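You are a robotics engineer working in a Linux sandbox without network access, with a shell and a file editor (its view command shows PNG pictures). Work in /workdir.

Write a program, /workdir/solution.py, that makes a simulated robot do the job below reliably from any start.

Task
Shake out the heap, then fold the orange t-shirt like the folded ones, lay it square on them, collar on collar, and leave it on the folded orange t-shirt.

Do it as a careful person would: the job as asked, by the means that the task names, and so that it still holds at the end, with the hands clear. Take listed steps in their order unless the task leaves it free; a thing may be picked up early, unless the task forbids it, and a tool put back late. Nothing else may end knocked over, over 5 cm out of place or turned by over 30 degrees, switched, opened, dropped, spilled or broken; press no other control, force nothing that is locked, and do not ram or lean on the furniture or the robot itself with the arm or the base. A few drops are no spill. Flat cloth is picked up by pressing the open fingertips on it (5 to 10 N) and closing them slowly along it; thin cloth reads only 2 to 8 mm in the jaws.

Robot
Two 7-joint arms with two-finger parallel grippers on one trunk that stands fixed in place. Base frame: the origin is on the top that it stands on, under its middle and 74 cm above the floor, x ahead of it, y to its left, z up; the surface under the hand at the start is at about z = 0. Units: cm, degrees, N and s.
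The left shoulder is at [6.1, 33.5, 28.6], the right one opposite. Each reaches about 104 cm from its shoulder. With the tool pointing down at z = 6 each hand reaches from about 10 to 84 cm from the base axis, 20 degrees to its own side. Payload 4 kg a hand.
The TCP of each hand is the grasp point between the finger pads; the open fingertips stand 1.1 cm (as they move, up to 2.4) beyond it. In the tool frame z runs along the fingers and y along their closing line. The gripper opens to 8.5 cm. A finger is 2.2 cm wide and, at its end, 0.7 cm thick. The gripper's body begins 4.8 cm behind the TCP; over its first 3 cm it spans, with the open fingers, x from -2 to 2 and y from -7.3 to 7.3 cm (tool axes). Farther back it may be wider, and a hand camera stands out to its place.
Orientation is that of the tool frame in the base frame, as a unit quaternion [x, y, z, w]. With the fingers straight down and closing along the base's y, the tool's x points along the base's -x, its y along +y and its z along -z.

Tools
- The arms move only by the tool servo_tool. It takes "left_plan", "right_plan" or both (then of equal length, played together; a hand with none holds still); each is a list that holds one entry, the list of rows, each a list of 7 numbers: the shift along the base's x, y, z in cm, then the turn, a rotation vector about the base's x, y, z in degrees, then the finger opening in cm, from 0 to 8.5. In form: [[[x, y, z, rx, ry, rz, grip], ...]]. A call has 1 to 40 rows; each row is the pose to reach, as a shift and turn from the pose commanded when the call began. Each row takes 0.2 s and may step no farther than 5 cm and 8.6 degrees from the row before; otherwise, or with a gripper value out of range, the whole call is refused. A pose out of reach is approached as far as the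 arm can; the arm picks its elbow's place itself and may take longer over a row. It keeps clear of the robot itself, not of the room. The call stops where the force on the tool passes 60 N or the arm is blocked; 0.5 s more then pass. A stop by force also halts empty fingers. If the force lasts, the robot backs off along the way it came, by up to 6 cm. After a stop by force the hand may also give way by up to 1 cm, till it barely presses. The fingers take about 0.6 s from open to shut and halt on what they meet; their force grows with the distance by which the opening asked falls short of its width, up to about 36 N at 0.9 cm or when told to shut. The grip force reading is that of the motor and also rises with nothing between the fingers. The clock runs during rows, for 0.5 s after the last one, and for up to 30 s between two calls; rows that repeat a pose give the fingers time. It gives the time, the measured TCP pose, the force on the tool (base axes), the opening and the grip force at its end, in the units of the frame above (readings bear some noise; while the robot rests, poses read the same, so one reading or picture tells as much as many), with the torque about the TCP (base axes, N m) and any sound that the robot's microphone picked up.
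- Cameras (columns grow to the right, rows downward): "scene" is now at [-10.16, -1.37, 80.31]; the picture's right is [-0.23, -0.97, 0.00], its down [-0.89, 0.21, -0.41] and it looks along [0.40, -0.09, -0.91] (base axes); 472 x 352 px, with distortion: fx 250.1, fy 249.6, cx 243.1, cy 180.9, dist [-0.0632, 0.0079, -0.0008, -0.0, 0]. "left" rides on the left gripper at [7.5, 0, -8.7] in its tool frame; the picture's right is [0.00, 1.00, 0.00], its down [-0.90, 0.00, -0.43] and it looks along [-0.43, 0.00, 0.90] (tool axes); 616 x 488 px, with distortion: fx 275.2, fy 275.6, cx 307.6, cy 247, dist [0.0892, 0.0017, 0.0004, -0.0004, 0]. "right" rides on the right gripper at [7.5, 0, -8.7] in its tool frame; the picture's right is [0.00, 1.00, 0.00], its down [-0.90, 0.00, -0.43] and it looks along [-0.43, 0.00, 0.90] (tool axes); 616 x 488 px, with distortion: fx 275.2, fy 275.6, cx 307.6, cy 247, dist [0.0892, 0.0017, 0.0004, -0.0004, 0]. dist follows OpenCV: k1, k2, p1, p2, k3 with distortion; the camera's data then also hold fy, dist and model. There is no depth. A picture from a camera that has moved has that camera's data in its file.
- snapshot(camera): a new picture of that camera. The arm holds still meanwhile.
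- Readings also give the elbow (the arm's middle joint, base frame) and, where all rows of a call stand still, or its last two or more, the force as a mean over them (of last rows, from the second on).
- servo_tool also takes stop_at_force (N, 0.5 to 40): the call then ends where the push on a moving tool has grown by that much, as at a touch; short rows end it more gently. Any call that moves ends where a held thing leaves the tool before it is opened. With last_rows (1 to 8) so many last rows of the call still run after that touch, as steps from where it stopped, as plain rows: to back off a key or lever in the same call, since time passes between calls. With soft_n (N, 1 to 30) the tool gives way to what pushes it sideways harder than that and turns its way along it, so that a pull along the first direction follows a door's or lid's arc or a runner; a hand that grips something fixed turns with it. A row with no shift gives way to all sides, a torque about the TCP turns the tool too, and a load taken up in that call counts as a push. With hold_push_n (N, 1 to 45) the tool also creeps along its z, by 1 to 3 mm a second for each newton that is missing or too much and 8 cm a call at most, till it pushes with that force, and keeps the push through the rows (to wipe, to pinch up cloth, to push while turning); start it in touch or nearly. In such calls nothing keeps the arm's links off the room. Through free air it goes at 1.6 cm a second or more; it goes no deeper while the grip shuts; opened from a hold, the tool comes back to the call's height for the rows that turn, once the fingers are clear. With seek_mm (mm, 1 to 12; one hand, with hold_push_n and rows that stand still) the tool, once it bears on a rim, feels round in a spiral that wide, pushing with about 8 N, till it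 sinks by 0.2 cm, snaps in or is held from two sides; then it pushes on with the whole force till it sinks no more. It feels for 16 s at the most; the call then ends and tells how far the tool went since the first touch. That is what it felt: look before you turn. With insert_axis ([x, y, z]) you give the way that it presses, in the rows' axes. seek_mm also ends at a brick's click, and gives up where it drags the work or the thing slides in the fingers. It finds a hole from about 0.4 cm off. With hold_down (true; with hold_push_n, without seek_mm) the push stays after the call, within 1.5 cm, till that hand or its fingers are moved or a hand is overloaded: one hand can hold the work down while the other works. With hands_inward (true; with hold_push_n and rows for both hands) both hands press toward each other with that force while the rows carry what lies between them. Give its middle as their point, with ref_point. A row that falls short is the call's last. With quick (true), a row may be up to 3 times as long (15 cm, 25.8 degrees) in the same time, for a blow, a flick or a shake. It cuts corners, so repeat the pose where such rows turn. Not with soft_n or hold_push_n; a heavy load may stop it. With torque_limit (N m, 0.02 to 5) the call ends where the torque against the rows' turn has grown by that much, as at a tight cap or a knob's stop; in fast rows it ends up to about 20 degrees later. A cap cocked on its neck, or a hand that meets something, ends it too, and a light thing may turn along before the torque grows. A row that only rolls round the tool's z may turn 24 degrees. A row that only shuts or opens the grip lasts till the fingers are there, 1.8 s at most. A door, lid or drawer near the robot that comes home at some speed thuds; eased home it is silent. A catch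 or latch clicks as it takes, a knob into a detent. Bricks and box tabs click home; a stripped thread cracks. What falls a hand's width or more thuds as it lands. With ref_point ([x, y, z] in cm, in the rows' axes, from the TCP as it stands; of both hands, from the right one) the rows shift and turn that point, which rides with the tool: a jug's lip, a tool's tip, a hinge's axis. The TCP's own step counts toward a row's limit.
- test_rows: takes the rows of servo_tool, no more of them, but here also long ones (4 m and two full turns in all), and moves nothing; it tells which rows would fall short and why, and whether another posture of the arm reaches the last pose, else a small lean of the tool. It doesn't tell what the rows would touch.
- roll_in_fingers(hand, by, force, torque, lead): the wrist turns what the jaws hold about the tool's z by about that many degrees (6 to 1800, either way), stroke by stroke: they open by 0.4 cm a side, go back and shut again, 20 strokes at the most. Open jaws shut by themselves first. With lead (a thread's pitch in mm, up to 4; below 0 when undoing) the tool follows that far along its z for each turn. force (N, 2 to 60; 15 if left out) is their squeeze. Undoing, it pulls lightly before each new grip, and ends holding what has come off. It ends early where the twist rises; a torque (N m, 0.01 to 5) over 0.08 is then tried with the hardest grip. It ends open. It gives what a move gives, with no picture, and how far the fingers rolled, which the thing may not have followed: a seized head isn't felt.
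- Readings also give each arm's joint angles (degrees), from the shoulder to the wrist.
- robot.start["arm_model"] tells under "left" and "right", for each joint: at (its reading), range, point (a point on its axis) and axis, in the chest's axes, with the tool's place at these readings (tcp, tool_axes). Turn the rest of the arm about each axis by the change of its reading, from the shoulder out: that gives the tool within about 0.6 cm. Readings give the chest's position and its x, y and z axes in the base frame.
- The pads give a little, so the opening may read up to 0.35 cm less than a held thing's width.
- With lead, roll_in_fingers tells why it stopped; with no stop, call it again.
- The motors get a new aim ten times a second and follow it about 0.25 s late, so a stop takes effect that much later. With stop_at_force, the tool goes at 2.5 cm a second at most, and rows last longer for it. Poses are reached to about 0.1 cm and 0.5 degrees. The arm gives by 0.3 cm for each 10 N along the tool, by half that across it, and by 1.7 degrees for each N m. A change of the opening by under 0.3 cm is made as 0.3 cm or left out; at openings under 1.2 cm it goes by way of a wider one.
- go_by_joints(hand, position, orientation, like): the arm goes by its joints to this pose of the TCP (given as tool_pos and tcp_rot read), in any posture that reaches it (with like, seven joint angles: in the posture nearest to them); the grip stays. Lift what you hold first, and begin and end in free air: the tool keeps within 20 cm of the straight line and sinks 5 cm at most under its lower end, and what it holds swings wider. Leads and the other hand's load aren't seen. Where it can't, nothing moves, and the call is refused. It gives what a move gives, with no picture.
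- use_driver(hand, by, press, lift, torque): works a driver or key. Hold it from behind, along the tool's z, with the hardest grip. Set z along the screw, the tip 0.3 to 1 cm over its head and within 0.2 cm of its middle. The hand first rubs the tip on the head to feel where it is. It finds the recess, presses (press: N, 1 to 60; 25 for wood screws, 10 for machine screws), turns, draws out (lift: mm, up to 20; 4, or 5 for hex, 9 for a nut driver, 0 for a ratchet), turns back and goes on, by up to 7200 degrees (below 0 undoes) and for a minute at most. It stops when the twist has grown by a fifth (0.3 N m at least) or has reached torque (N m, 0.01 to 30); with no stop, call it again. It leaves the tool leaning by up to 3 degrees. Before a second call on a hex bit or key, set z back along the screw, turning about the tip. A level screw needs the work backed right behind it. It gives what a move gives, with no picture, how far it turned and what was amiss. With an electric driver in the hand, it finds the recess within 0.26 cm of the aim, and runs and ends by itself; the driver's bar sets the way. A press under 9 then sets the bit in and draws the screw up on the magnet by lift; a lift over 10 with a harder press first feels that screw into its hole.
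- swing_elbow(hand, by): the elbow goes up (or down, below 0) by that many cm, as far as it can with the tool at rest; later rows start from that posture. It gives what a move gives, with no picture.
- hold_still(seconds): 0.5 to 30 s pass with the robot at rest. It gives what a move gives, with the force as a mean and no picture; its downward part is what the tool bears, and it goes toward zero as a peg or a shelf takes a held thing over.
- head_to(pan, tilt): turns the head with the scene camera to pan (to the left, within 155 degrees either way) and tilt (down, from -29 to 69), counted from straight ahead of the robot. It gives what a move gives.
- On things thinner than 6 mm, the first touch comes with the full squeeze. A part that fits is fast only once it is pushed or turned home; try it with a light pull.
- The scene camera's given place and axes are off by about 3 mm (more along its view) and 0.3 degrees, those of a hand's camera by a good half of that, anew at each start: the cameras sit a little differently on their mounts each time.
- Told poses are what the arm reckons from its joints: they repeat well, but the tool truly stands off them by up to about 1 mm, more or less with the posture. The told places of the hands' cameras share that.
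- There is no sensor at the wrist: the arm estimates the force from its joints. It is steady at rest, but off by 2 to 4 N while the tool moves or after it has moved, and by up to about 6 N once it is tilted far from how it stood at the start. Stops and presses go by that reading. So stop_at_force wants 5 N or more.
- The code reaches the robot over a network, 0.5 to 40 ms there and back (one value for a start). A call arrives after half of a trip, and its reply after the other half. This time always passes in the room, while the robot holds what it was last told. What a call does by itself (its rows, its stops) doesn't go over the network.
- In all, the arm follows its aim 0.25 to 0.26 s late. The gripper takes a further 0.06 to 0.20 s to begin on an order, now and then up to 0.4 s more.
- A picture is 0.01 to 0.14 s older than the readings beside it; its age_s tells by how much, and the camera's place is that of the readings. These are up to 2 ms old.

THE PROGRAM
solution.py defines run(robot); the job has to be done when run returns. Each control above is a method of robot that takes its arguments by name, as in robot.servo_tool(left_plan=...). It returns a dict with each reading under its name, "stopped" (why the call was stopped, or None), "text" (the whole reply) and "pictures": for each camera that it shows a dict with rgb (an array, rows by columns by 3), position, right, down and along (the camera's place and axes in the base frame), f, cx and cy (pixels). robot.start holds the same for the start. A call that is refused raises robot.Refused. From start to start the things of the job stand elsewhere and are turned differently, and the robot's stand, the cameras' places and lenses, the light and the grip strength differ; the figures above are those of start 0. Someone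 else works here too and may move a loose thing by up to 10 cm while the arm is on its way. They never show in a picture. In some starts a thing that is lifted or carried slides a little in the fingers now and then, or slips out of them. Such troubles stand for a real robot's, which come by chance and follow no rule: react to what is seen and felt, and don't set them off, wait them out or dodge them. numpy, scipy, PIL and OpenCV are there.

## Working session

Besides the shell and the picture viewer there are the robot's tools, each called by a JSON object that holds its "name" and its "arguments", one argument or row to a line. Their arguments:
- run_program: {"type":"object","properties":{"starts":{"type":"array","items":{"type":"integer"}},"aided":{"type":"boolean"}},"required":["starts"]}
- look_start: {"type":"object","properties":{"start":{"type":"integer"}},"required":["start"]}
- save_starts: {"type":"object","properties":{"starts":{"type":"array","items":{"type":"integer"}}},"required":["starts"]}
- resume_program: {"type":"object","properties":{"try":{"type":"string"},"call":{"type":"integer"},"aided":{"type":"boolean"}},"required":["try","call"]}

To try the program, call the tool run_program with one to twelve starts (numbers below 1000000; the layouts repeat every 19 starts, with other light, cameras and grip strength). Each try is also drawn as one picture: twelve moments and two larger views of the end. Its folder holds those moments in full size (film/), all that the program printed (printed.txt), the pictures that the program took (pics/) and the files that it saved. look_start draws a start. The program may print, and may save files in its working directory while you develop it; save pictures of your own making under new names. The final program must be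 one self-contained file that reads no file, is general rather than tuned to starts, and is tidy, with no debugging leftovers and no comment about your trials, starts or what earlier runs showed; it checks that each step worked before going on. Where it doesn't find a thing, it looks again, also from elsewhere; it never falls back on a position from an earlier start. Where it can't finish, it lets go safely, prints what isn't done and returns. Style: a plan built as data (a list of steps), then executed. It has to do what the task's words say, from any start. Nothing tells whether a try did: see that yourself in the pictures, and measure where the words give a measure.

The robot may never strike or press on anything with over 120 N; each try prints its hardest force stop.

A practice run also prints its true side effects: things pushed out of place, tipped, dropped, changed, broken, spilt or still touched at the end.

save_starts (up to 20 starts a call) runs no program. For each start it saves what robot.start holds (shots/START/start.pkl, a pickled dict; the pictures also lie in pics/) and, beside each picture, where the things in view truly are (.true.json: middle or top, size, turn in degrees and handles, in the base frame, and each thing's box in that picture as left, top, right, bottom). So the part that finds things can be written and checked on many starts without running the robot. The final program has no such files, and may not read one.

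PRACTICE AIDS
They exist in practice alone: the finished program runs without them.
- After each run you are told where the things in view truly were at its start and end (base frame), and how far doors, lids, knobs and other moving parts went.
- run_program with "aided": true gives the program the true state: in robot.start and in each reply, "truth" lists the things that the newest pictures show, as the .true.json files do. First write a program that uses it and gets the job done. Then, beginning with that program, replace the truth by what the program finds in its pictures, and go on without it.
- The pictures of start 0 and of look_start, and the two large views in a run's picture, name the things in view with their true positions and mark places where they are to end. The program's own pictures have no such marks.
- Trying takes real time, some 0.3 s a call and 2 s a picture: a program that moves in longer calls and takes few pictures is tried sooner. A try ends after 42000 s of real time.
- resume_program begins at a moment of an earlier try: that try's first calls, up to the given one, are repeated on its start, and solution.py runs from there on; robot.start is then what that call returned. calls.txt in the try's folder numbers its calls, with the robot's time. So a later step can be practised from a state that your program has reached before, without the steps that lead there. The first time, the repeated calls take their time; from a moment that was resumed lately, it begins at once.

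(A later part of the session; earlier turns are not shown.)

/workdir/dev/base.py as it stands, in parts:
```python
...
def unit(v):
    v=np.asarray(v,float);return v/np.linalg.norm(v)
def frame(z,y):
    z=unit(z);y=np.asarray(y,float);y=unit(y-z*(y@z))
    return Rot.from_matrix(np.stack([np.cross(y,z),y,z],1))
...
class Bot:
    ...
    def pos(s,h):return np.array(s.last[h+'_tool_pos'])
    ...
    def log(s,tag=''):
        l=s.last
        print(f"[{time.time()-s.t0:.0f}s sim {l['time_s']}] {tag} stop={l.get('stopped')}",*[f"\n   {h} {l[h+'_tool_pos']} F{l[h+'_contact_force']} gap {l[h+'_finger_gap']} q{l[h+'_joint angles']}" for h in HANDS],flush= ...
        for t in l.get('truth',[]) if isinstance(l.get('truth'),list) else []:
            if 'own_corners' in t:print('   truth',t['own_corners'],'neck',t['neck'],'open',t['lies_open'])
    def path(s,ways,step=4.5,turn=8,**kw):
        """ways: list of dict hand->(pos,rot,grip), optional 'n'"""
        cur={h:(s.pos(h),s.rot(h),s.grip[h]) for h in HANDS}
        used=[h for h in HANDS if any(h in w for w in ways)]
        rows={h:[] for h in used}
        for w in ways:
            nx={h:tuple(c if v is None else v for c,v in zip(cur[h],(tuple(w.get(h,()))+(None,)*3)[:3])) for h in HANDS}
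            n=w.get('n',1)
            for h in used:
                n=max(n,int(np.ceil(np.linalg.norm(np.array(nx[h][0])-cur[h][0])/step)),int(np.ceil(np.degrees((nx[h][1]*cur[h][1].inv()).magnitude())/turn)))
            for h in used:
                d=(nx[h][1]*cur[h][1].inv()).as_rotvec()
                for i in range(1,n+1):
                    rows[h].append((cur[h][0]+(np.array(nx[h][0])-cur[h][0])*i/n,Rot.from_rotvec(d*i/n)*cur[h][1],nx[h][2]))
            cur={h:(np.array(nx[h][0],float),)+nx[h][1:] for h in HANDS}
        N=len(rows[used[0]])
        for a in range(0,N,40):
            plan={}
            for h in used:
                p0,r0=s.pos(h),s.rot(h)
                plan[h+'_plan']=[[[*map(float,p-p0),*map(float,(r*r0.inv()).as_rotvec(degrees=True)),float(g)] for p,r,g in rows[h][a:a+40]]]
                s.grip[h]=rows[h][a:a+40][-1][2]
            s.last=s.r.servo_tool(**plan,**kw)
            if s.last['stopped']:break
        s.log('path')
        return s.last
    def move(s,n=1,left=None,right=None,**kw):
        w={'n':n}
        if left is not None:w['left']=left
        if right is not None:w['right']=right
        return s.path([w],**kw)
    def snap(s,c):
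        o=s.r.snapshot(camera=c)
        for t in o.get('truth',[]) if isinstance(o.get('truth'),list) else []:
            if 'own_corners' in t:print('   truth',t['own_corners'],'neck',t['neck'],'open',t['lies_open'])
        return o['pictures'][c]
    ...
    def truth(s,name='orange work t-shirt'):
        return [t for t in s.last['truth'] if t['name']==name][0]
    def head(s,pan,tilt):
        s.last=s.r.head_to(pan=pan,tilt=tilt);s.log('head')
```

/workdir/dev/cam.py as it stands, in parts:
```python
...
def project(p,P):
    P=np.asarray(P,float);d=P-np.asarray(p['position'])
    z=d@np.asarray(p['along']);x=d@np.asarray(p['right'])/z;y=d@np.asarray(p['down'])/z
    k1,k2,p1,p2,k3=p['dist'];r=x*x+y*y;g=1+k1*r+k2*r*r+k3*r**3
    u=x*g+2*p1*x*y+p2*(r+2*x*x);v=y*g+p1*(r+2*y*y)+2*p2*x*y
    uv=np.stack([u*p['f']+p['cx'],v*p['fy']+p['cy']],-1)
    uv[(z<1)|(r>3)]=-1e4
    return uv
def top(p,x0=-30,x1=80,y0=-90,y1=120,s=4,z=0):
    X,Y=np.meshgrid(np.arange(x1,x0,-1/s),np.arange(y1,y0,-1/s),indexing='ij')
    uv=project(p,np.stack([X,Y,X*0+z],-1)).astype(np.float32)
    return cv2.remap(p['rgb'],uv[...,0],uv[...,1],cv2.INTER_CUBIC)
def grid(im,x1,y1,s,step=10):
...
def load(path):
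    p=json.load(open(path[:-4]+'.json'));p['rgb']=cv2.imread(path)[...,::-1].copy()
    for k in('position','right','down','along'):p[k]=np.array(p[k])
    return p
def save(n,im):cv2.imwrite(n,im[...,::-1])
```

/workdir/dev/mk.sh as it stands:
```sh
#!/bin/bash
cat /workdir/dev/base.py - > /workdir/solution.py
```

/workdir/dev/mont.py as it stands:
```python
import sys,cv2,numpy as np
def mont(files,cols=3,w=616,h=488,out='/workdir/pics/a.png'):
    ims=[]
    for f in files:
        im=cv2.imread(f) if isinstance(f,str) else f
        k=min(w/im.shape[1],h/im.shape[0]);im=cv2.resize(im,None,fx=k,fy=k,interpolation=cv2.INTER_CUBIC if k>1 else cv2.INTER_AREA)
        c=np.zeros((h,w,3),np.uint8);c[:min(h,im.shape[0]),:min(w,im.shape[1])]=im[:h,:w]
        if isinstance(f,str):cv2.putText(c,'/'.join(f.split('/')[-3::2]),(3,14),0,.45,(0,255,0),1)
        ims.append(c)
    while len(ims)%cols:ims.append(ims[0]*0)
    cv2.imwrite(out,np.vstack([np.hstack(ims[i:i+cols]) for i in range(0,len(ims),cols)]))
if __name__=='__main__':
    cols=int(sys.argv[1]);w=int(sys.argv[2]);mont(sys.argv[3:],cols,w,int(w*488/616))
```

```bash
cd /workdir; cat > dev/kin.py <<'E'
import numpy as np,pickle
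from scipy.spatial.transform import Rotation as Rot
def rotm(a,t):
    x,y,z=a;c,s=np.cos(t),np.sin(t);C=1-c
    return np.array([[c+x*x*C,x*y*C-z*s,x*z*C+y*s],[y*x*C+z*s,c+y*y*C,y*z*C-x*s],[z*x*C-y*s,z*y*C+x*s,c+z*z*C]])
class Arm:
    def __init__(s,m,chest=(0,0,28.59)):
        s.at=np.array(m['at']);s.rng=np.array(m['range']);s.p=np.array(m['point'])+chest;s.a=np.array(m['axis']);s.a/=np.linalg.norm(s.a,axis=1)[:,None]
        s.tcp=np.array(m['tcp'])+chest;s.R=Rot.from_matrix(np.array(m['tool_axes']).T).as_matrix()
    def fk(s,q):
        R=np.eye(3);t=np.zeros(3);P=[];A=[]
        for i in range(7):
            P.append(R@s.p[i]+t);A.append(R@s.a[i])
            r=rotm(s.a[i],np.radians(q[i]-s.at[i]));t=t+R@(s.p[i]-r@s.p[i]);R=R@r
        return R@s.tcp+t,R@s.R,np.array(P),np.array(A)
if __name__=='__main__':
    d=pickle.load(open('/workdir/shots/3/start.pkl','rb'))
    np.set_printoptions(precision=2,suppress=True)
    for h in('left','right'):
        a=Arm(d['arm_model'][h]);p,R,P,A=a.fk(np.zeros(7));print(p,R,P,A,sep='\n')
    print(a.fk([-73.4, 8.6, -47.0, 145.1, -80.4, 73.0, 149.4])[0])
E
python3 dev/kin.py
python3 - <<'E'
s=open('dev/base.py').read()
s=s.replace("""            s.last=s.r.servo_tool(**plan,**kw)
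""","""            t=s.r.test_rows(**plan)['text']
            if VERB or 'short' in t:print('TEST',t[:600])
            s.last=s.r.servo_tool(**plan,**kw)
""").replace("""        s.log('path')
""","""        s.log('path')
        if not s.last['stopped'] and not kw.get('hold_push_n'):
            for h in used:
                e=np.linalg.norm(s.pos(h)-cur[h][0])
                if e>2.5:raise RuntimeError(f'{h} short by {e}')
""").replace("HANDS=","VERB=False\nHANDS=",1)
open('dev/base.py','w').write(s)
E
dev/mk.sh <<'E'
def run(robot):
    global VERB
    b=Bot(robot);VERB=True
    print('wall',time.time())
    print(robot.test_rows(right_plan=[[[60,60,0,0,0,0,8]]]))
    T=b.truth()
    p=np.array(T['own_corners'][2])+[0,0,2.0]
    z=unit([.1,.93,-.34]);R=frame(z,[1,0,0])
    b.move(right=(p-z*12,R,8.5))
    b.snap('right');VERB=False
    p=np.array(b.truth()['own_corners'][2])+[0,0,2.0]
    b.path([{'right':(p+z*.5,R,8.5)},{'right':(None,None,0)}])
    b.snap('right')
    if b.last['right_finger_gap']<.05:return
    L=np.linalg.norm(b.pos('left')-b.pos('right'));print(L)
    b.path([{'left':([47,30,70],frame([1,-.4,-.3],[0,-1,0])),'right':([47,-10,40],frame([.4,.7,-.5],[1,0,0]))},
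            {'left':([48,40,55],frame([.5,-.6,-.6],[-1,-1,0])),'right':([48,40-L,55],frame([.5,.6,-.6],[1,-1,0])),'n':6},{'n':3}])
    b.snap('scene')
    b.head(5,50)
    b.snap('scene')
    b.path([{'left':([50,40,40],None),'right':([50,40-L,40],None)},
           {'left':([28,42,10],frame([-.2,-.5,-1],[-1,0,0])),'right':([28,42-L,10],frame([-.2,.5,-1],[1,0,0]))}])
    b.snap('scene')
    print('wall',time.time())
E
```

```text
[  6.01  32.87 133.06]
[[-1.  0.  0.]
 [-0. -1.  0.]
 [ 0.  0.  1.]]
[[  6.    33.    15.76]
 [  6.    33.54  28.59]
 [  6.    34.17  49.64]
 [  6.    33.54  70.67]
 [  6.01  32.9   91.52]
 [  6.    32.88 102.11]
 [  6.    32.86 118.86]]
[[ 0.  0. -1.]
 [-0.  1.  0.]
 [ 0.  0.  1.]
 [-0.  1. -0.]
 [ 0.  0.  1.]
 [-0.  1. -0.]
 [ 0.  0.  1.]]
[  6.01 -32.86 133.05]
[[-1. -0.  0.]
 [ 0. -1. -0.]
 [ 0. -0.  1.]]
[[  6.   -33.    15.76]
 [  6.   -33.54  28.59]
 [  6.   -34.18  49.63]
 [  6.01 -33.54  70.67]
 [  6.   -32.9   91.5 ]
 [  6.   -32.88 102.1 ]
 [  6.01 -32.86 118.85]]
[[ 0.  0.  1.]
 [-0.  1.  0.]
 [-0.  0. -1.]
 [ 0.  1.  0.]
 [-0. -0. -1.]
 [-0.  1.  0.]
 [-0.  0. -1.]]
[ 35.86 -15.53  35.98]
```

{"name": "resume_program", "arguments": {
  "try": "004_start3",
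  "call": 13,
  "aided": true
}}

```text
start 3: the program ran to its end; ended at 46 s after 15 calls; force stops 0; side effects: crew shirt is still touched; picture: runs/006_start3/film.png
truly, at the start (base frame, cm): pile top [36.6, -28.1, 3.5], turned 87.0 degrees; orange work t-shirt middle [29.0, 29.3, 4.4], its own corners (two of the hem, then the upper outer ends) [[29.9, 38.7, 0.4], [30.7, 27.9, 0.2], [17.8, 39.6, 1.2], [36.1, 34.9, 0.1]], the middle of its top edge [23.8, 19.0, 0.4], 12% lying open; folded orange t-shirt middle [36.9, -28.2, 2.9], turned 88.0 degrees; folded orange t-shirt middle [36.4, -28.3, 0.9], turned 86.0 degrees
truly, at the end (base frame, cm): pile top [36.6, -28.1, 3.5], turned 87.0 degrees; orange work t-shirt middle [33.4, 12.5, 3.9], its own corners (two of the hem, then the upper outer ends) [[29.3, 37.9, 6.6], [38.5, 21.9, 0.2], [27.4, -24.1, 7.1], [48.6, 19.4, 0.1]], the middle of its top edge [41.9, -10.8, 0.2], 39% lying open; folded orange t-shirt middle [36.9, -28.2, 2.9], turned 88.0 degrees; folded orange t-shirt middle [36.4, -28.3, 0.9], turned 86.0 degrees
 is in reach
[127s sim 35.0] path stop=None 
   left [50.04, 15.02, 84.97] F[2.7, -0.7, -0.4] gap 0.4 q[-53.9, -24.1, -34.5, 73.6, -60.1, 44.4, 33.7] 
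   right [42.08, 4.8, 22.98] F[-0.9, -1.8, -3.7] gap 8.52 q[-13.3, 42.5, -39.8, 125.4, -102.6, 40.0, 170.2]
   truth [[55.8, 14.4, 87.0], [53.4, 17.1, 48.6], [42.8, 16.3, 16.9], [53.8, 18.3, 33.4]] neck [49.4, 10.3, 24.3] open 0.07
   truth [[55.8, 14.4, 87.0], [53.4, 17.1, 48.6], [42.8, 16.3, 16.9], [53.8, 18.3, 33.5]] neck [49.4, 10.3, 24.3] open 0.07
[221s sim 37.8] path stop=None 
   left [50.05, 15.01, 84.97] F[2.4, -0.6, -0.6] gap 0.4 q[-53.9, -24.1, -34.6, 73.6, -60.0, 44.4, 33.7] 
   right [42.84, 16.78, 18.69] F[-0.7, -1.1, -3.8] gap 0.32 q[14.2, 47.4, -25.1, 116.0, -121.2, 44.2, 175.4]
   truth [[55.8, 14.4, 87.0], [53.4, 17.2, 48.6], [43.1, 19.3, 17.0], [54.2, 18.7, 33.5]] neck [48.3, 12.9, 24.0] open 0.06
   truth [[55.8, 14.4, 87.0], [53.4, 17.2, 48.6], [43.1, 19.3, 17.0], [54.2, 18.7, 33.5]] neck [48.3, 12.9, 24.0] open 0.06
66.69449302603626
[314s sim 41.8] path stop=None 
   left [48.01, 39.8, 54.98] F[0.9, -4.8, 0.2] gap 0.4 q[-38.8, 7.5, 6.8, 76.1, -53.8, 98.6, 85.3] 
   right [47.95, -26.64, 55.08] F[-1.2, 2.7, -3.4] gap 0.32 q[-22.4, -3.0, 2.9, 86.7, -50.4, 82.6, 72.8]
   truth [[52.4, 36.0, 53.2], [45.8, 19.2, 26.7], [49.1, -25.1, 52.7], [48.5, 18.9, 9.9]] neck [49.9, -12.9, 27.9] open 0.11
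   truth [[52.4, 36.0, 53.2], [45.9, 19.2, 26.6], [49.1, -25.1, 52.7], [48.6, 18.9, 9.9]] neck [49.8, -12.9, 27.9] open 0.11
[359s sim 43.1] head stop=None 
   left [48.0, 39.8, 54.99] F[0.9, -4.7, 0.2] gap 0.4 q[-38.8, 7.5, 6.8, 76.1, -53.8, 98.6, 85.3] 
   right [47.97, -26.6, 55.03] F[-0.8, 2.0, -3.4] gap 0.32 q[-22.4, -2.9, 2.8, 86.7, -50.3, 82.6, 72.8]
   truth [[52.4, 36.0, 53.2], [45.8, 19.3, 26.6], [49.1, -25.0, 52.7], [48.5, 19.0, 9.8]] neck [49.6, -12.9, 27.9] open 0.11
   truth [[52.4, 36.0, 53.2], [45.8, 19.3, 26.6], [49.1, -25.0, 52.7], [48.5, 19.0, 9.8]] neck [49.6, -12.9, 27.9] open 0.11
[578s sim 46.3] path stop=None 
   left [27.94, 42.08, 9.99] F[1.1, -3.1, 0.2] gap 0.4 q[-37.0, 29.7, 4.3, 122.7, -18.5, 54.6, 148.1] 
   right [27.97, -24.72, 9.98] F[-0.2, 2.3, -2.7] gap 0.32 q[-14.1, 24.5, -3.3, 136.3, -35.6, 40.8, 134.5]
   truth [[29.3, 37.9, 6.6], [38.5, 21.9, 0.2], [27.4, -24.1, 7.1], [48.6, 19.4, 0.1]] neck [41.9, -10.8, 0.2] open 0.39
   truth [[29.3, 37.9, 6.6], [38.5, 21.9, 0.2], [27.4, -24.1, 7.1], [48.6, 19.4, 0.1]] neck [41.9, -10.8, 0.2] open 0.39
wall 1798682206.4563084
```

```bash
cd /workdir; ls runs; head -c 3500 runs/006*/printed.txt; cat runs/006*/calls.txt;  python3 dev/mont.py 3 616 runs/006*/pics/*.png
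```

```text
002_start1
003_start0
004_start0
004_start3
004_start5
004_start8
005_start3
006_start3
wall 1798681625.0954974
{'stopped': None, 'text': 'right hand would fall short: row 1 (row 1: joint 4 at its end (1 is at the shoulder); short by 16.4 cm and 0.0 degrees; no clear posture reaches the last pose from here)', 'right hand would fall short': 'row 1 (row 1: joint 4 at its end (1 is at the shoulder); short by 16.4 cm and 0.0 degrees; no clear posture reaches the last pose from here)', 'truth': [{'name': 'pile', 'top': [36.6, -28.1, 3.5], 'size': [28.0, 36.0], 'yaw': 87.0}, {'name': 'orange work t-shirt', 'centre': [49.8, 14.5, 48.0], 'corners': [[45.7, 24.5, 47.1], [44.2, 7.6, 25.4], [54.7, 4.7, 32.5], [57.0, 18.5, 49.3]], 'top_z': 87.4, 'own_corners': [[55.8, 14.4, 87.1], [53.7, 16.5, 48.7], [43.4, 15.7, 16.9], [54.5, 17.2, 33.5]], 'lies_open': 0.07, 'neck': [49.6, 9.3, 24.4]}], 'pictures': {}}
TEST every row is in reach
[127s sim 35.0] path stop=None 
   left [50.04, 15.02, 84.97] F[2.7, -0.7, -0.4] gap 0.4 q[-53.9, -24.1, -34.5, 73.6, -60.1, 44.4, 33.7] 
   right [42.08, 4.8, 22.98] F[-0.9, -1.8, -3.7] gap 8.52 q[-13.3, 42.5, -39.8, 125.4, -102.6, 40.0, 170.2]
   truth [[55.8, 14.4, 87.0], [53.4, 17.1, 48.6], [42.8, 16.3, 16.9], [53.8, 18.3, 33.4]] neck [49.4, 10.3, 24.3] open 0.07
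   truth [[55.8, 14.4, 87.0], [53.4, 17.1, 48.6], [42.8, 16.3, 16.9], [53.8, 18.3, 33.5]] neck [49.4, 10.3, 24.3] open 0.07
[221s sim 37.8] path stop=None 
   left [50.05, 15.01, 84.97] F[2.4, -0.6, -0.6] gap 0.4 q[-53.9, -24.1, -34.6, 73.6, -60.0, 44.4, 33.7] 
   right [42.84, 16.78, 18.69] F[-0.7, -1.1, -3.8] gap 0.32 q[14.2, 47.4, -25.1, 116.0, -121.2, 44.2, 175.4]
   truth [[55.8, 14.4, 87.0], [53.4, 17.2, 48.6], [43.1, 19.3, 17.0], [54.2, 18.7, 33.5]] neck [48.3, 12.9, 24.0] open 0.06
   truth [[55.8, 14.4, 87.0], [53.4, 17.2, 48.6], [43.1, 19.3, 17.0], [54.2, 18.7, 33.5]] neck [48.3, 12.9, 24.0] open 0.06
66.69449302603626
[314s sim 41.8] path stop=None 
   left [48.01, 39.8, 54.98] F[0.9, -4.8, 0.2] gap 0.4 q[-38.8, 7.5, 6.8, 76.1, -53.8, 98.6, 85.3] 
   right [47.95, -26.64, 55.08] F[-1.2, 2.7, -3.4] gap 0.32 q[-22.4, -3.0, 2.9, 86.7, -50.4, 82.6, 72.8]
   truth [[52.4, 36.0, 53.2], [45.8, 19.2, 26.7], [49.1, -25.1, 52.7], [48.5, 18.9, 9.9]] neck [49.9, -12.9, 27.9] open 0.11
   truth [[52.4, 36.0, 53.2], [45.9, 19.2, 26.6], [49.1, -25.1, 52.7], [48.6, 18.9, 9.9]] neck [49.8, -12.9, 27.9] open 0.11
[359s sim 43.1] head stop=None 
   left [48.0, 39.8, 54.99] F[0.9, -4.7, 0.2] gap 0.4 q[-38.8, 7.5, 6.8, 76.1, -53.8, 98.6, 85.3] 
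   right [47.97, -26.6, 55.03] F[-0.8, 2.0, -3.4] gap 0.32 q[-22.4, -2.9, 2.8, 86.7, -50.3, 82.6, 72.8]
   truth [[52.4, 36.0, 53.2], [45.8, 19.3, 26.6], [49.1, -25.0, 52.7], [48.5, 19.0, 9.8]] neck [49.6, -12.9, 27.9] open 0.11
   truth [[52.4, 36.0, 53.2], [45.8, 19.3, 26.6], [49.1, -25.0, 52.7], [48.5, 19.0, 9.8]] neck [49.6, -12.9, 27.9] open 0.11
[578s sim 46.3] path stop=None 
   left [27.94, 42.08, 9.99] F[1.1, -3.1, 0.2] gap 0.4 q[-37.0, 29.7, 4.3, 122.7, -18.5, 54.6, 148.1] 
   right [27.97, -24.72, 9.98] F[-0.2, 2.3, -2.7] gap 0.32 q[-14.1, 24.5, -3.3, 136.3, -35.6, 40.8, 134.5]
   truth [[29.3, 37.9, 6.6], [38.5, 21.9, 0.2], [27.4, -24.1, 7.1], [48.6, 19.4, 0.1]] neck [41.9, -10.8, 0.2] open 0.39
   truth [[29.3, 37.9, 6.6], [38.5, 21.9, 0.2], [27.4, -24.1, 7.1], [48.6, 19.4, 0.1]] neck [41.9, -10.8, 0.2] open 0.39
wall 1798682206.4563084
1 8.0 s go_by_joints
2 19.5 s go_by_joints
3 19.6 s snapshot
4 21.2 s servo_tool
5 21.2 s snapshot
6 22.5 s servo_tool
7 23.8 s servo_tool
8 23.8 s snapshot
9 30.2 s servo_tool
10 30.2 s snapshot
11 31.7 s head_to
12 31.7 s snapshot
13 31.7 s snapshot
14 31.8 s test_rows
15 31.8 s test_rows
16 35.0 s servo_tool
17 35.0 s snapshot
18 35.1 s test_rows
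19 37.8 s servo_tool
20 37.8 s snapshot
21 37.8 s test_rows
22 41.8 s servo_tool
23 41.8 s snapshot
24 43.1 s head_to
25 43.1 s snapshot
26 43.2 s test_rows
27 46.3 s servo_tool
28 46.3 s snapshot
```

View /workdir/pics/a.png

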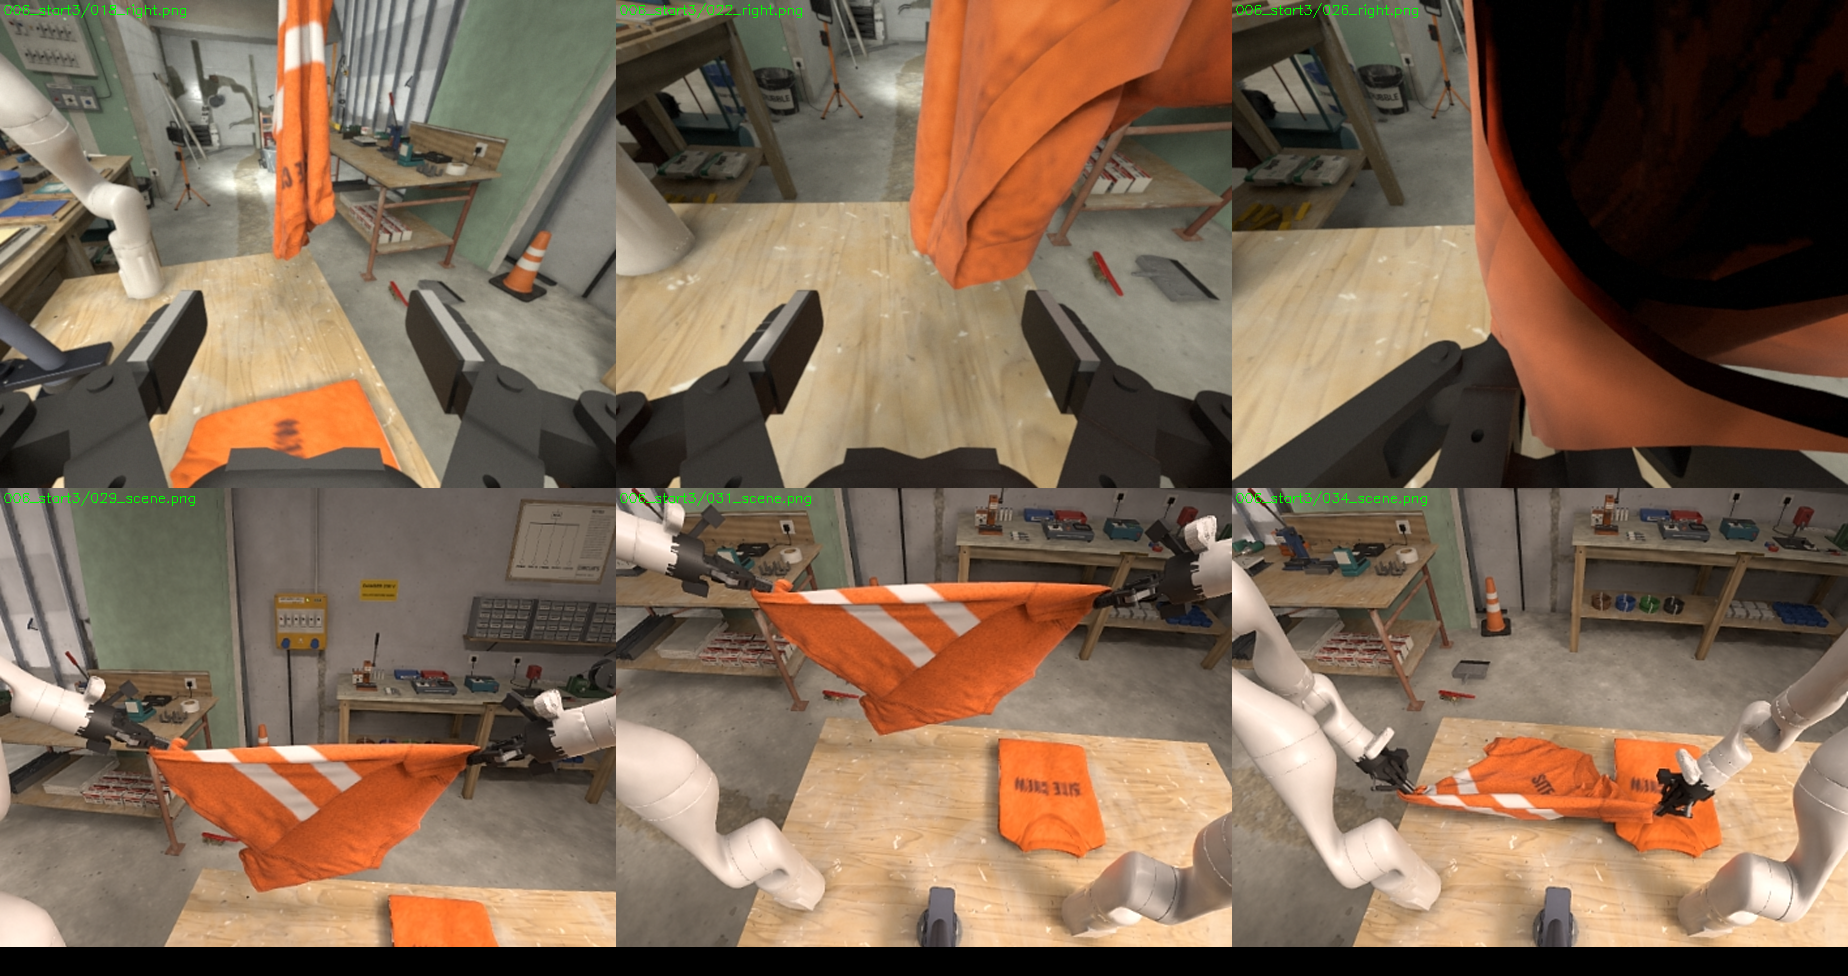

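```bash
cd /workdir/dev; python3 -c "
from cam import *
p=load('../runs/006_start3/pics/034_scene.png')
a=grid(top(p,10,70,-45,55,10),70,55,10)
p=load('../runs/006_start3/pics/029_scene.png')
Z,Y=np.meshgrid(np.arange(62,2,-.1),np.arange(55,-45,-.1),indexing='ij')
uv=project(p,np.stack([Y*0+48,Y,Z],-1)).astype(np.float32)
b=grid(cv2.remap(p['rgb'],uv[...,0],uv[...,1],cv2.INTER_CUBIC),62,55,10)
save('../pics/a.png',np.vstack([a,b]))
"
```

```text
(no output)
```

View /workdir/pics/a.png

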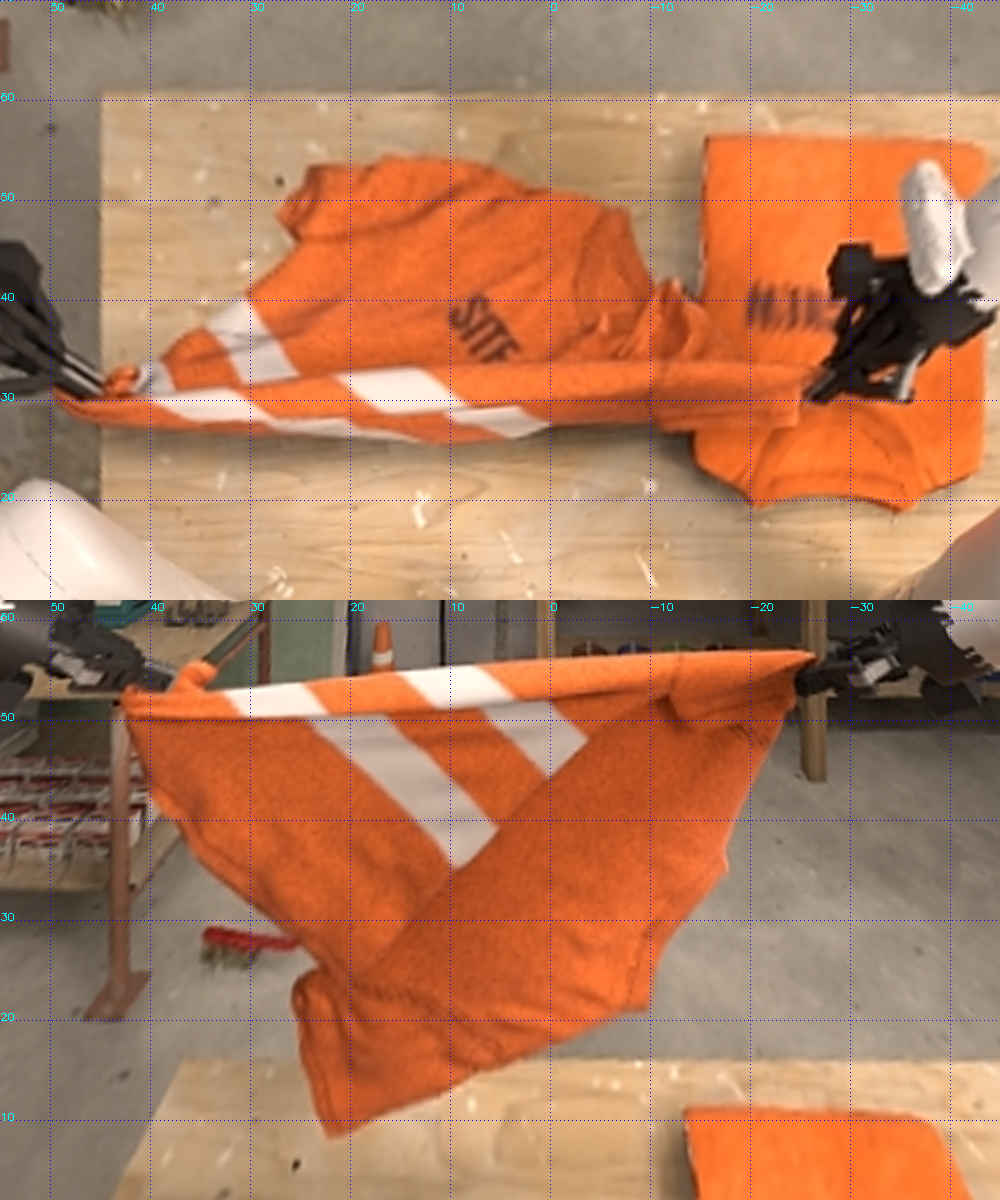

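```bash
cd /workdir; cat >> dev/base.py <<'E'
def tipz(g):return float(np.interp(g,[0,2,4,6,8.5],[2.4,2.33,2.14,1.8,1.1]))
E
dev/mk.sh <<'E'
def run(robot):
    b=Bot(robot)
    print('wall',time.time())
    L=66
    b.path([{'left':([52,38,49],frame([.4,-.6,-.7],[-1,-.5,0])),'right':([52,38-L,49],frame([.4,.6,-.7],[1,-.5,0]))},
            {'left':([60,38,49],),'right':([60,38-L,49],)},{'n':2},
            {'left':([25,38,18],frame([-.1,-.5,-1],[-1,0,0])),'right':([25,38-L,18],frame([-.1,.5,-1],[1,0,0]))},
            {'left':([22,36,4],frame([-.4,-.2,-1],[-1,0,0])),'right':([22,38-L,8],frame([-.2,.4,-1],[1,0,0]))}])
    b.snap('scene')
    b.path([{'left':(None,None,4),'right':(None,None,4)},{'left':([25,38,12],),'right':([26,-30,16],)},
            {'left':([30,40,25],frame([0,0,-1],[-1,0,0])),'right':([45,0,25],frame([0,0,-1],[1,-1,0]))}])
    b.snap('scene');b.snap('left');b.snap('right')
    b.last=robot.hold_still(seconds=1.0);b.log('still')
    b.last=robot.hold_still(seconds=1.0);b.log('still')
    T=b.truth();H=np.array(T['own_corners'][0]);S=np.array(T['own_corners'][3]);N=np.array(T['neck'])
    u=unit((S-H)*[1,1,0]);n=np.array([u[1],-u[0],0]);
    if n@(N-H)<0:n=-n
    print(H,S,u,n)
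    w=unit((N-S)*[1,1,0])
    ps=S+unit(w-u*.7)*2.2;ph=H+unit(u+n)*2.0
    Rr=frame([0,0,-1],-n);Rl=frame([-.3,0,-1],n)
    zl=Rl.as_matrix()[:,2]
    ph[2]=0;ps[2]=0
    b.path([{'left':(ph-zl*9,Rl,4.5),'right':(ps+[0,0,9],Rr,4.5)}])
    b.snap('left');b.snap('right')
    b.path([{'left':(ph-zl*3.4,),'right':(ps+[0,0,3.2],)}])
    b.path([{'right':(ps+[0,0,2.1],)}])
    b.path([{'right':(ps+[0,0,2.2],None,2.2)},{'right':(ps+[0,0,2.4],None,0)}])
    b.snap('right')
    b.path([{'left':(None,None,4.5),'n':4},{'left':(None,None,2.2)},{'left':(None,None,0)}],hold_push_n=7)
    print(b.last['text'][:400])
    b.snap('left')
    b.path([{'left':(b.pos('left')+[0,0,8],),'right':(b.pos('right')+[0,0,8],)}])
    b.snap('left');b.snap('right')
    if min(b.last['left_finger_gap'],b.last['right_finger_gap'])<.05:return
    b.path([{'left':([40,34,35],frame([.1,-.2,-1],[-1,0,0])),'right':([50,-4,35],frame([.2,.3,-1],[1,0,0]))},
            {'left':([52,36,70],frame([.7,-.2,-.7],[-1,0,-1])),'right':([52,-10,70],frame([.7,.3,-.7],[1,0,1]))},{'n':3}])
    b.head(5,30)
    b.snap('scene')
    print('wall',time.time())
E
cat > dev/fake.py <<'E'
"""kinematics-only stand-in, to check reach before a real run"""
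import sys,pickle,numpy as np,re
sys.path.insert(0,'/workdir/dev')
from kin import *
def ik(arm,q,p,R,iters=30):
    q=np.array(q,float)
    for it in range(iters):
        t,r,P,A=arm.fk(q)
        e=np.r_[p-t,Rot.from_matrix(R@r.T).as_rotvec()*25]
        if np.linalg.norm(e)<.02:break
        J=np.vstack([np.cross(A,t-P).T,A.T*25])
        w=np.ones(7)
        for k in range(3):
            Jw=J*w;d=np.degrees(w*(Jw.T@np.linalg.solve(Jw@Jw.T+np.eye(6)*1.0,e)))
            d*=min(1,10/np.abs(d).max())
            bad=((q+d<arm.rng[:,0])|(q+d>arm.rng[:,1]))&(w>0)&((np.abs(q-arm.rng[:,0])<1e-6)|(np.abs(q-arm.rng[:,1])<1e-6))
            if not bad.any():break
            w[bad]=0
        q=np.clip(q+d,arm.rng[:,0],arm.rng[:,1])
    t,r,P,A=arm.fk(q)
    return q,t,r
class Fake:
    def __init__(s,q,truth):
        d=pickle.load(open('/workdir/shots/3/start.pkl','rb'));s.arm={h:Arm(d['arm_model'][h]) for h in q};s.q=q;s.t=0;s.truth=truth;s.start=s.read()
    def read(s):
        o={'time_s':round(s.t,1),'stopped':None,'text':'','truth':[s.truth],'pictures':{'left':0,'right':0,'scene':0}}
        for h in s.q:
            t,r,_,_=s.arm[h].fk(s.q[h]);o.update({h+'_tool_pos':t.round(2).tolist(),h+'_tcp_rot':Rot.from_matrix(r).as_quat(),h+'_contact_force':0,h+'_finger_gap':.4,h+'_joint angles':np.round(s.q[h]).tolist()})
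        return o
    def servo_tool(s,**k):
        for h in s.q:
            if h+'_plan' in k:
                t0,r0,_,_=s.arm[h].fk(s.q[h]);n=len(k[h+'_plan'][0])
                for i,row in enumerate(k[h+'_plan'][0]):
                    p=t0+row[:3];R=Rot.from_rotvec(row[3:6],degrees=True).as_matrix()@r0
                    s.q[h],t,r=ik(s.arm[h],s.q[h],p,R)
                    if np.linalg.norm(t-p)>.3:print('SHORT',h,i,p.round(1),np.linalg.norm(t-p).round(1),s.q[h].round())
        s.t+=.2*n+.5
        return s.read()
    def test_rows(s,**k):return s.read()
    snapshot=head_to=hold_still=test_rows
E
python3 - <<'E' | grep -v truth
import sys;sys.path.insert(0,'dev')
from fake import *
import solution
solution.run(Fake({'left':[-37.0, 29.7, 4.3, 122.7, -18.5, 54.6, 148.1],'right':[-14.1, 24.5, -3.3, 136.3, -35.6, 40.8, 134.5]},{'name':'orange work t-shirt','own_corners':[[23,33,1],[0,0,0],[0,0,0],[55,19,0]],'neck':[40,-10,0],'lies_open':0}))
E
```

```text
wall 1798682492.4446611
[0s sim 6.5] path stop=None 
   left [22.0, 36.0, 3.99] F0 gap 0.4 q[-15.0, 34.0, 4.0, 137.0, -10.0, 33.0, 120.0] 
   right [22.02, -28.01, 8.0] F0 gap 0.4 q[-42.0, 28.0, -34.0, 145.0, -9.0, 26.0, 111.0]
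[0s sim 9.6] path stop=None 
   left [30.0, 40.0, 25.0] F0 gap 0.4 q[-10.0, -4.0, 6.0, 122.0, 0.0, 62.0, 106.0] 
   right [45.0, -0.0, 25.0] F0 gap 0.4 q[25.0, 32.0, -25.0, 76.0, 14.0, 74.0, -6.0]
[0s sim 9.6] still stop=None 
   left [30.0, 40.0, 25.0] F0 gap 0.4 q[-10.0, -4.0, 6.0, 122.0, 0.0, 62.0, 106.0] 
   right [45.0, -0.0, 25.0] F0 gap 0.4 q[25.0, 32.0, -25.0, 76.0, 14.0, 74.0, -6.0]
[0s sim 9.6] still stop=None 
   left [30.0, 40.0, 25.0] F0 gap 0.4 q[-10.0, -4.0, 6.0, 122.0, 0.0, 62.0, 106.0] 
   right [45.0, -0.0, 25.0] F0 gap 0.4 q[25.0, 32.0, -25.0, 76.0, 14.0, 74.0, -6.0]
[23 33  1] [55 19  0] [ 0.91615733 -0.40081883  0.        ] [-0.40081883 -0.91615733  0.        ]
[0s sim 12.9] path stop=None 
   left [26.32, 31.14, 8.63] F0 gap 0.4 q[5.0, 24.0, 2.0, 133.0, -3.0, 40.0, 22.0] 
   right [53.07, 17.93, 9.0] F0 gap 0.4 q[38.0, 71.0, -42.0, 33.0, 39.0, 84.0, 97.0]
[0s sim 13.8] path stop=None 
   left [24.7, 31.14, 3.25] F0 gap 0.4 q[5.0, 33.0, 1.0, 138.0, -4.0, 26.0, 23.0] 
   right [53.07, 17.94, 3.2] F0 gap 0.4 q[37.0, 74.0, -41.0, 37.0, 40.0, 77.0, 95.0]
[0s sim 14.5] path stop=None 
   left [24.7, 31.14, 3.25] F0 gap 0.4 q[5.0, 33.0, 1.0, 138.0, -4.0, 26.0, 23.0] 
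   right [53.07, 17.93, 2.1] F0 gap 0.4 q[37.0, 75.0, -41.0, 37.0, 40.0, 76.0, 95.0]
[0s sim 15.4] path stop=None 
   left [24.7, 31.14, 3.25] F0 gap 0.4 q[5.0, 33.0, 1.0, 138.0, -4.0, 26.0, 23.0] 
   right [53.07, 17.94, 2.4] F0 gap 0.4 q[37.0, 75.0, -41.0, 37.0, 40.0, 77.0, 95.0]
[0s sim 17.1] path stop=None 
   left [24.7, 31.14, 3.25] F0 gap 0.4 q[5.0, 33.0, 1.0, 138.0, -4.0, 26.0, 23.0] 
   right [53.07, 17.94, 2.4] F0 gap 0.4 q[37.0, 75.0, -41.0, 37.0, 40.0, 77.0, 95.0]

[0s sim 18.0] path stop=None 
   left [24.7, 31.14, 11.25] F0 gap 0.4 q[6.0, 18.0, 3.0, 134.0, -2.0, 45.0, 22.0] 
   right [53.07, 17.94, 10.4] F0 gap 0.4 q[38.0, 70.0, -42.0, 32.0, 39.0, 85.0, 97.0]
[0s sim 22.9] path stop=None 
   left [52.0, 36.0, 70.0] F0 gap 0.4 q[-11.0, 3.0, 11.0, 45.0, -27.0, 92.0, 106.0] 
   right [52.0, -10.0, 70.0] F0 gap 0.4 q[-3.0, 10.0, -49.0, 41.0, 22.0, 85.0, 62.0]
[0s sim 22.9] head stop=None 
   left [52.0, 36.0, 70.0] F0 gap 0.4 q[-11.0, 3.0, 11.0, 45.0, -27.0, 92.0, 106.0] 
   right [52.0, -10.0, 70.0] F0 gap 0.4 q[-3.0, 10.0, -49.0, 41.0, 22.0, 85.0, 62.0]
wall 1798682492.720135
```

```bash
cd /workdir; python3 - <<'E'
s=open('solution.py').read()
s=s.replace("'right':([22,38-L,8],frame([-.2,.4,-1],[1,0,0]))","'right':([24,38-L,8],frame([-.35,.4,-1],[1,0,0]))")
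s=s.replace("Rl=frame([-.3,0,-1],n)","Rl=frame([-.35,0,-1],[0,-1,0])")
open('solution.py','w').write(s)
E
```

```text
(no output)
```

{"name": "resume_program", "arguments": {
  "try": "006_start3",
  "call": 28,
  "aided": true
}}

```text
start 3: the program ran to its end; ended at 82 s after 32 calls; force stops 0; side effects: crew shirt is still touched; picture: runs/007_start3/film.png
truly, at the start (base frame, cm): pile top [36.6, -28.1, 3.5], turned 87.0 degrees; orange work t-shirt middle [29.0, 29.3, 4.4], its own corners (two of the hem, then the upper outer ends) [[29.9, 38.7, 0.4], [30.7, 27.9, 0.2], [17.8, 39.6, 1.2], [36.1, 34.9, 0.1]], the middle of its top edge [23.8, 19.0, 0.4], 12% lying open; folded orange t-shirt middle [36.9, -28.2, 2.9], turned 88.0 degrees; folded orange t-shirt middle [36.4, -28.3, 0.9], turned 86.0 degrees
truly, at the end (base frame, cm): pile top [36.6, -28.1, 3.5], turned 87.0 degrees; orange work t-shirt middle [53.8, -7.6, 28.5], its own corners (two of the hem, then the upper outer ends) [[55.3, 2.2, 15.4], [63.6, -6.7, 0.3], [60.3, -11.5, 2.8], [54.2, -10.9, 67.7]], the middle of its top edge [60.1, -9.2, 33.5], 9% lying open
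 [57.5, 17.1, 0.1]] neck [39.8, -12.5, 0.2] open 0.49
[755s sim 74.4] path stop=None 
   left [25.74, 31.03, 2.96] F[-0.5, 1.4, 7.0] gap 0.32 q[6.2, 35.0, 3.1, 134.2, -5.0, 30.3, 1.7] 
   right [55.74, 17.73, 2.68] F[0.0, -0.4, 7.6] gap 0.32 q[48.0, 73.0, 10.8, 30.4, -10.4, 76.7, 114.5]
   truth [[24.0, 31.5, 0.9], [35.9, 21.6, 0.1], [23.7, -23.9, 5.2], [57.5, 17.1, 0.1]] neck [40.2, -11.6, 0.2] open 0.48
time_s: 74.4
left_tool_pos: [25.74, 31.03, 2.96]
left_tcp_rot: [0.986, -0.002, -0.168, -0.003]
left_contact_force: [-0.5, 1.4, 7.0]
left_mean force: [-0.24, 0.64, 6.88]
left_moment: [-0.15, -0.29, -0.05]
left_finger_gap: 0.32
left_gripper_force: 12.6
left_joint angles: [6.2, 35.0, 3.1, 134.2, -5.0, 30.3, 1.7]
left_elbow: [30.12, 30.92, 63.0]
right_tool_pos: [55.74, 17.73, 2.68]
right_tcp_rot: [0.2
   truth [[24.0, 31.5, 0.9], [35.9, 21.6, 0.1], [23.7, -23.9, 5.2], [57.5, 17.1, 0.1]] neck [40.2, -11.6, 0.2] open 0.48
[793s sim 75.5] path stop=None 
   left [25.73, 31.03, 10.73] F[0.6, 1.8, -0.3] gap 0.28 q[7.5, 21.4, 4.5, 130.9, -3.1, 47.2, -0.1] 
   right [55.57, 17.58, 10.1] F[-0.6, -1.1, -0.2] gap 0.32 q[47.9, 69.8, 12.9, 24.0, -11.9, 86.8, 114.2]
   truth [[25.1, 31.8, 7.3], [35.9, 21.7, 0.2], [23.3, -23.2, 5.3], [57.3, 16.9, 7.5]] neck [40.9, -10.3, 0.2] open 0.46
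   truth [[25.2, 31.8, 7.3], [35.9, 21.7, 0.2], [23.3, -23.2, 5.3], [57.3, 16.9, 7.5]] neck [40.9, -10.3, 0.2] open 0.46
   truth [[25.2, 31.8, 7.3], [35.9, 21.7, 0.2], [23.3, -23.2, 5.3], [57.3, 16.9, 7.5]] neck [40.9, -10.3, 0.2] open 0.46
[1010s sim 80.6] path stop=stopped in row 23 (left hand): the held thing left the tool; the commanded pose is now the measured one 
   left [52.03, 36.06, 69.99] F[0.8, 0.8, 0.3] gap 0.0 q[-11.1, 3.9, 11.2, 44.1, -26.8, 92.7, 105.8] 
   right [51.94, -10.1, 69.98] F[1.5, -1.2, -2.0] gap 0.32 q[47.6, 6.2, 24.5, 43.6, -1.5, 83.3, 72.1]
   truth [[52.5, 6.0, 17.9], [58.9, -7.7, 1.0], [55.5, -18.9, 4.5], [54.2, -10.9, 67.7]] neck [51.5, -20.1, 35.7] open 0.12
[1048s sim 81.8] head stop=None 
   left [52.03, 36.06, 69.97] F[0.6, 0.7, 0.1] gap 0.0 q[-11.1, 3.8, 11.2, 44.2, -26.8, 92.6, 105.7] 
   right [51.94, -10.09, 69.94] F[1.7, -1.0, -2.5] gap 0.32 q[47.5, 6.2, 24.5, 43.5, -1.6, 83.3, 72.2]
   truth [[55.3, 2.6, 15.5], [63.6, -6.7, 0.3], [60.3, -11.5, 2.8], [54.2, -10.9, 67.7]] neck [60.3, -8.8, 33.5] open 0.09
   truth [[55.3, 2.3, 15.4], [63.6, -6.7, 0.3], [60.3, -11.5, 2.8], [54.2, -10.9, 67.7]] neck [60.2, -9.1, 33.5] open 0.09
wall 1798684115.9031808
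```

```bash
cd /workdir; ls runs; grep -v truth runs/007*/printed.txt | head -c 4500; tail -n +29 runs/007*/calls.txt | tr '\n' ';';  python3 dev/mont.py 4 480 $(ls runs/007*/pics/*.png | grep -v 000_)
```

```text
002_start1
003_start0
004_start0
004_start3
004_start5
004_start8
005_start3
006_start3
007_start3
wall 1798683066.2479687
[235s sim 52.9] path stop=None 
   left [22.09, 36.09, 4.16] F[0.2, -0.3, 2.9] gap 0.36 q[-14.9, 33.9, 4.0, 136.8, -9.9, 33.4, 120.2] 
   right [24.12, -28.07, 7.98] F[-0.7, 1.6, -2.0] gap 0.32 q[-13.6, 28.3, -1.7, 136.3, -23.9, 40.9, 127.2]
[339s sim 56.8] path stop=None 
   left [29.98, 40.02, 24.95] F[-0.9, 0.4, -0.2] gap 3.96 q[-11.1, -3.7, 5.2, 121.5, 0.3, 62.5, 106.0] 
   right [44.97, 0.06, 25.03] F[-0.7, -1.0, -2.4] gap 4.0 q[63.2, 33.1, 39.8, 77.9, -20.9, 76.4, 21.9]
[349s sim 58.4] still stop=None 
   left [29.96, 40.03, 24.9] F[-0.8, 0.3, -0.2] gap 3.96 q[-11.1, -3.6, 5.2, 121.5, 0.3, 62.5, 106.0] 
   right [44.93, 0.01, 25.04] F[-0.1, -0.9, -1.9] gap 4.0 q[63.2, 32.8, 39.7, 78.4, -21.0, 75.9, 22.2]
[355s sim 60.0] still stop=None 
   left [29.96, 40.03, 24.9] F[-0.8, 0.3, -0.2] gap 3.96 q[-11.1, -3.6, 5.2, 121.5, 0.3, 62.5, 106.0] 
   right [44.96, 0.02, 25.08] F[-0.1, -1.0, -2.2] gap 4.0 q[63.2, 32.8, 39.7, 78.4, -21.0, 75.9, 22.2]
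[24.1 32.9  0.9] [57.6 18.7  0.1] [ 0.92070151 -0.39026751 -0.        ] [-0.39026751 -0.92070151  0.        ]
[369s sim 63.3] path stop=None 
   left [27.83, 30.99, 8.44] F[0.4, 0.8, -0.5] gap 4.48 q[7.0, 26.7, 4.4, 128.4, -3.7, 44.4, 0.3] 
   right [55.75, 17.65, 8.98] F[-0.7, -1.5, 0.4] gap 4.52 q[47.6, 70.4, 11.7, 24.6, -10.9, 85.5, 114.1]
[383s sim 64.3] path stop=None 
   left [25.94, 31.09, 3.23] F[0.3, 1.3, 1.4] gap 4.48 q[6.0, 34.6, 3.2, 133.7, -5.1, 31.3, 1.9] 
   right [55.54, 17.74, 3.23] F[0.6, -1.0, -0.5] gap 4.52 q[48.1, 72.8, 11.1, 29.8, -10.6, 77.9, 114.1]
[404s sim 65.1] path stop=None 
   left [25.95, 31.09, 3.28] F[0.1, 1.3, 1.2] gap 4.48 q[6.0, 34.5, 3.2, 133.8, -5.0, 31.2, 1.8] 
   right [55.73, 17.82, 2.44] F[-1.7, -1.0, 5.0] gap 4.52 q[48.0, 73.4, 11.0, 29.9, -10.6, 76.9, 114.2]
[453s sim 66.6] path stop=None 
   left [25.95, 31.1, 3.28] F[0.1, 1.3, 1.1] gap 4.48 q[6.0, 34.5, 3.2, 133.8, -5.0, 31.2, 1.8] 
   right [55.74, 17.74, 2.68] F[0.5, 0.1, 7.4] gap 0.36 q[48.0, 72.9, 10.8, 30.6, -10.4, 76.5, 114.5]
[755s sim 74.4] path stop=None 
   left [25.74, 31.03, 2.96] F[-0.5, 1.4, 7.0] gap 0.32 q[6.2, 35.0, 3.1, 134.2, -5.0, 30.3, 1.7] 
   right [55.74, 17.73, 2.68] F[0.0, -0.4, 7.6] gap 0.32 q[48.0, 73.0, 10.8, 30.4, -10.4, 76.7, 114.5]
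time_s: 74.4
left_tool_pos: [25.74, 31.03, 2.96]
left_tcp_rot: [0.986, -0.002, -0.168, -0.003]
left_contact_force: [-0.5, 1.4, 7.0]
left_mean force: [-0.24, 0.64, 6.88]
left_moment: [-0.15, -0.29, -0.05]
left_finger_gap: 0.32
left_gripper_force: 12.6
left_joint angles: [6.2, 35.0, 3.1, 134.2, -5.0, 30.3, 1.7]
left_elbow: [30.12, 30.92, 63.0]
right_tool_pos: [55.74, 17.73, 2.68]
right_tcp_rot: [0.2
[793s sim 75.5] path stop=None 
   left [25.73, 31.03, 10.73] F[0.6, 1.8, -0.3] gap 0.28 q[7.5, 21.4, 4.5, 130.9, -3.1, 47.2, -0.1] 
   right [55.57, 17.58, 10.1] F[-0.6, -1.1, -0.2] gap 0.32 q[47.9, 69.8, 12.9, 24.0, -11.9, 86.8, 114.2]
[1010s sim 80.6] path stop=stopped in row 23 (left hand): the held thing left the tool; the commanded pose is now the measured one 
   left [52.03, 36.06, 69.99] F[0.8, 0.8, 0.3] gap 0.0 q[-11.1, 3.9, 11.2, 44.1, -26.8, 92.7, 105.8] 
   right [51.94, -10.1, 69.98] F[1.5, -1.2, -2.0] gap 0.32 q[47.6, 6.2, 24.5, 43.6, -1.5, 83.3, 72.1]
[1048s sim 81.8] head stop=None 
   left [52.03, 36.06, 69.97] F[0.6, 0.7, 0.1] gap 0.0 q[-11.1, 3.8, 11.2, 44.2, -26.8, 92.6, 105.7] 
   right [51.94, -10.09, 69.94] F[1.7, -1.0, -2.5] gap 0.32 q[47.5, 6.2, 24.5, 43.5, -1.6, 83.3, 72.2]
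wall 1798684115.9031808
29 46.4 s test_rows;30 52.9 s servo_tool;31 52.9 s snapshot;32 53.0 s test_rows;33 56.8 s servo_tool;34 56.8 s snapshot;35 56.9 s snapshot;36 56.9 s snapshot;37 58.4 s hold_still;38 60.0 s hold_still;39 60.0 s test_rows;40 63.3 s servo_tool;41 63.3 s snapshot;42 63.4 s snapshot;43 63.4 s test_rows;44 64.3 s servo_tool;45 64.4 s test_rows;46 65.1 s servo_tool;47 65.1 s test_rows;48 66.6 s servo_tool;49 66.7 s snapshot;50 66.7 s test_rows;51 74.4 s servo_tool;52 74.4 s snapshot;53 74.5 s test_rows;54 75.5 s servo_tool;55 75.5 s snapshot;56 75.6 s snapshot;57 75.6 s test_rows;58 80.6 s servo_tool;59 81.8 s head_to;60 81.8 s snapshot;
```

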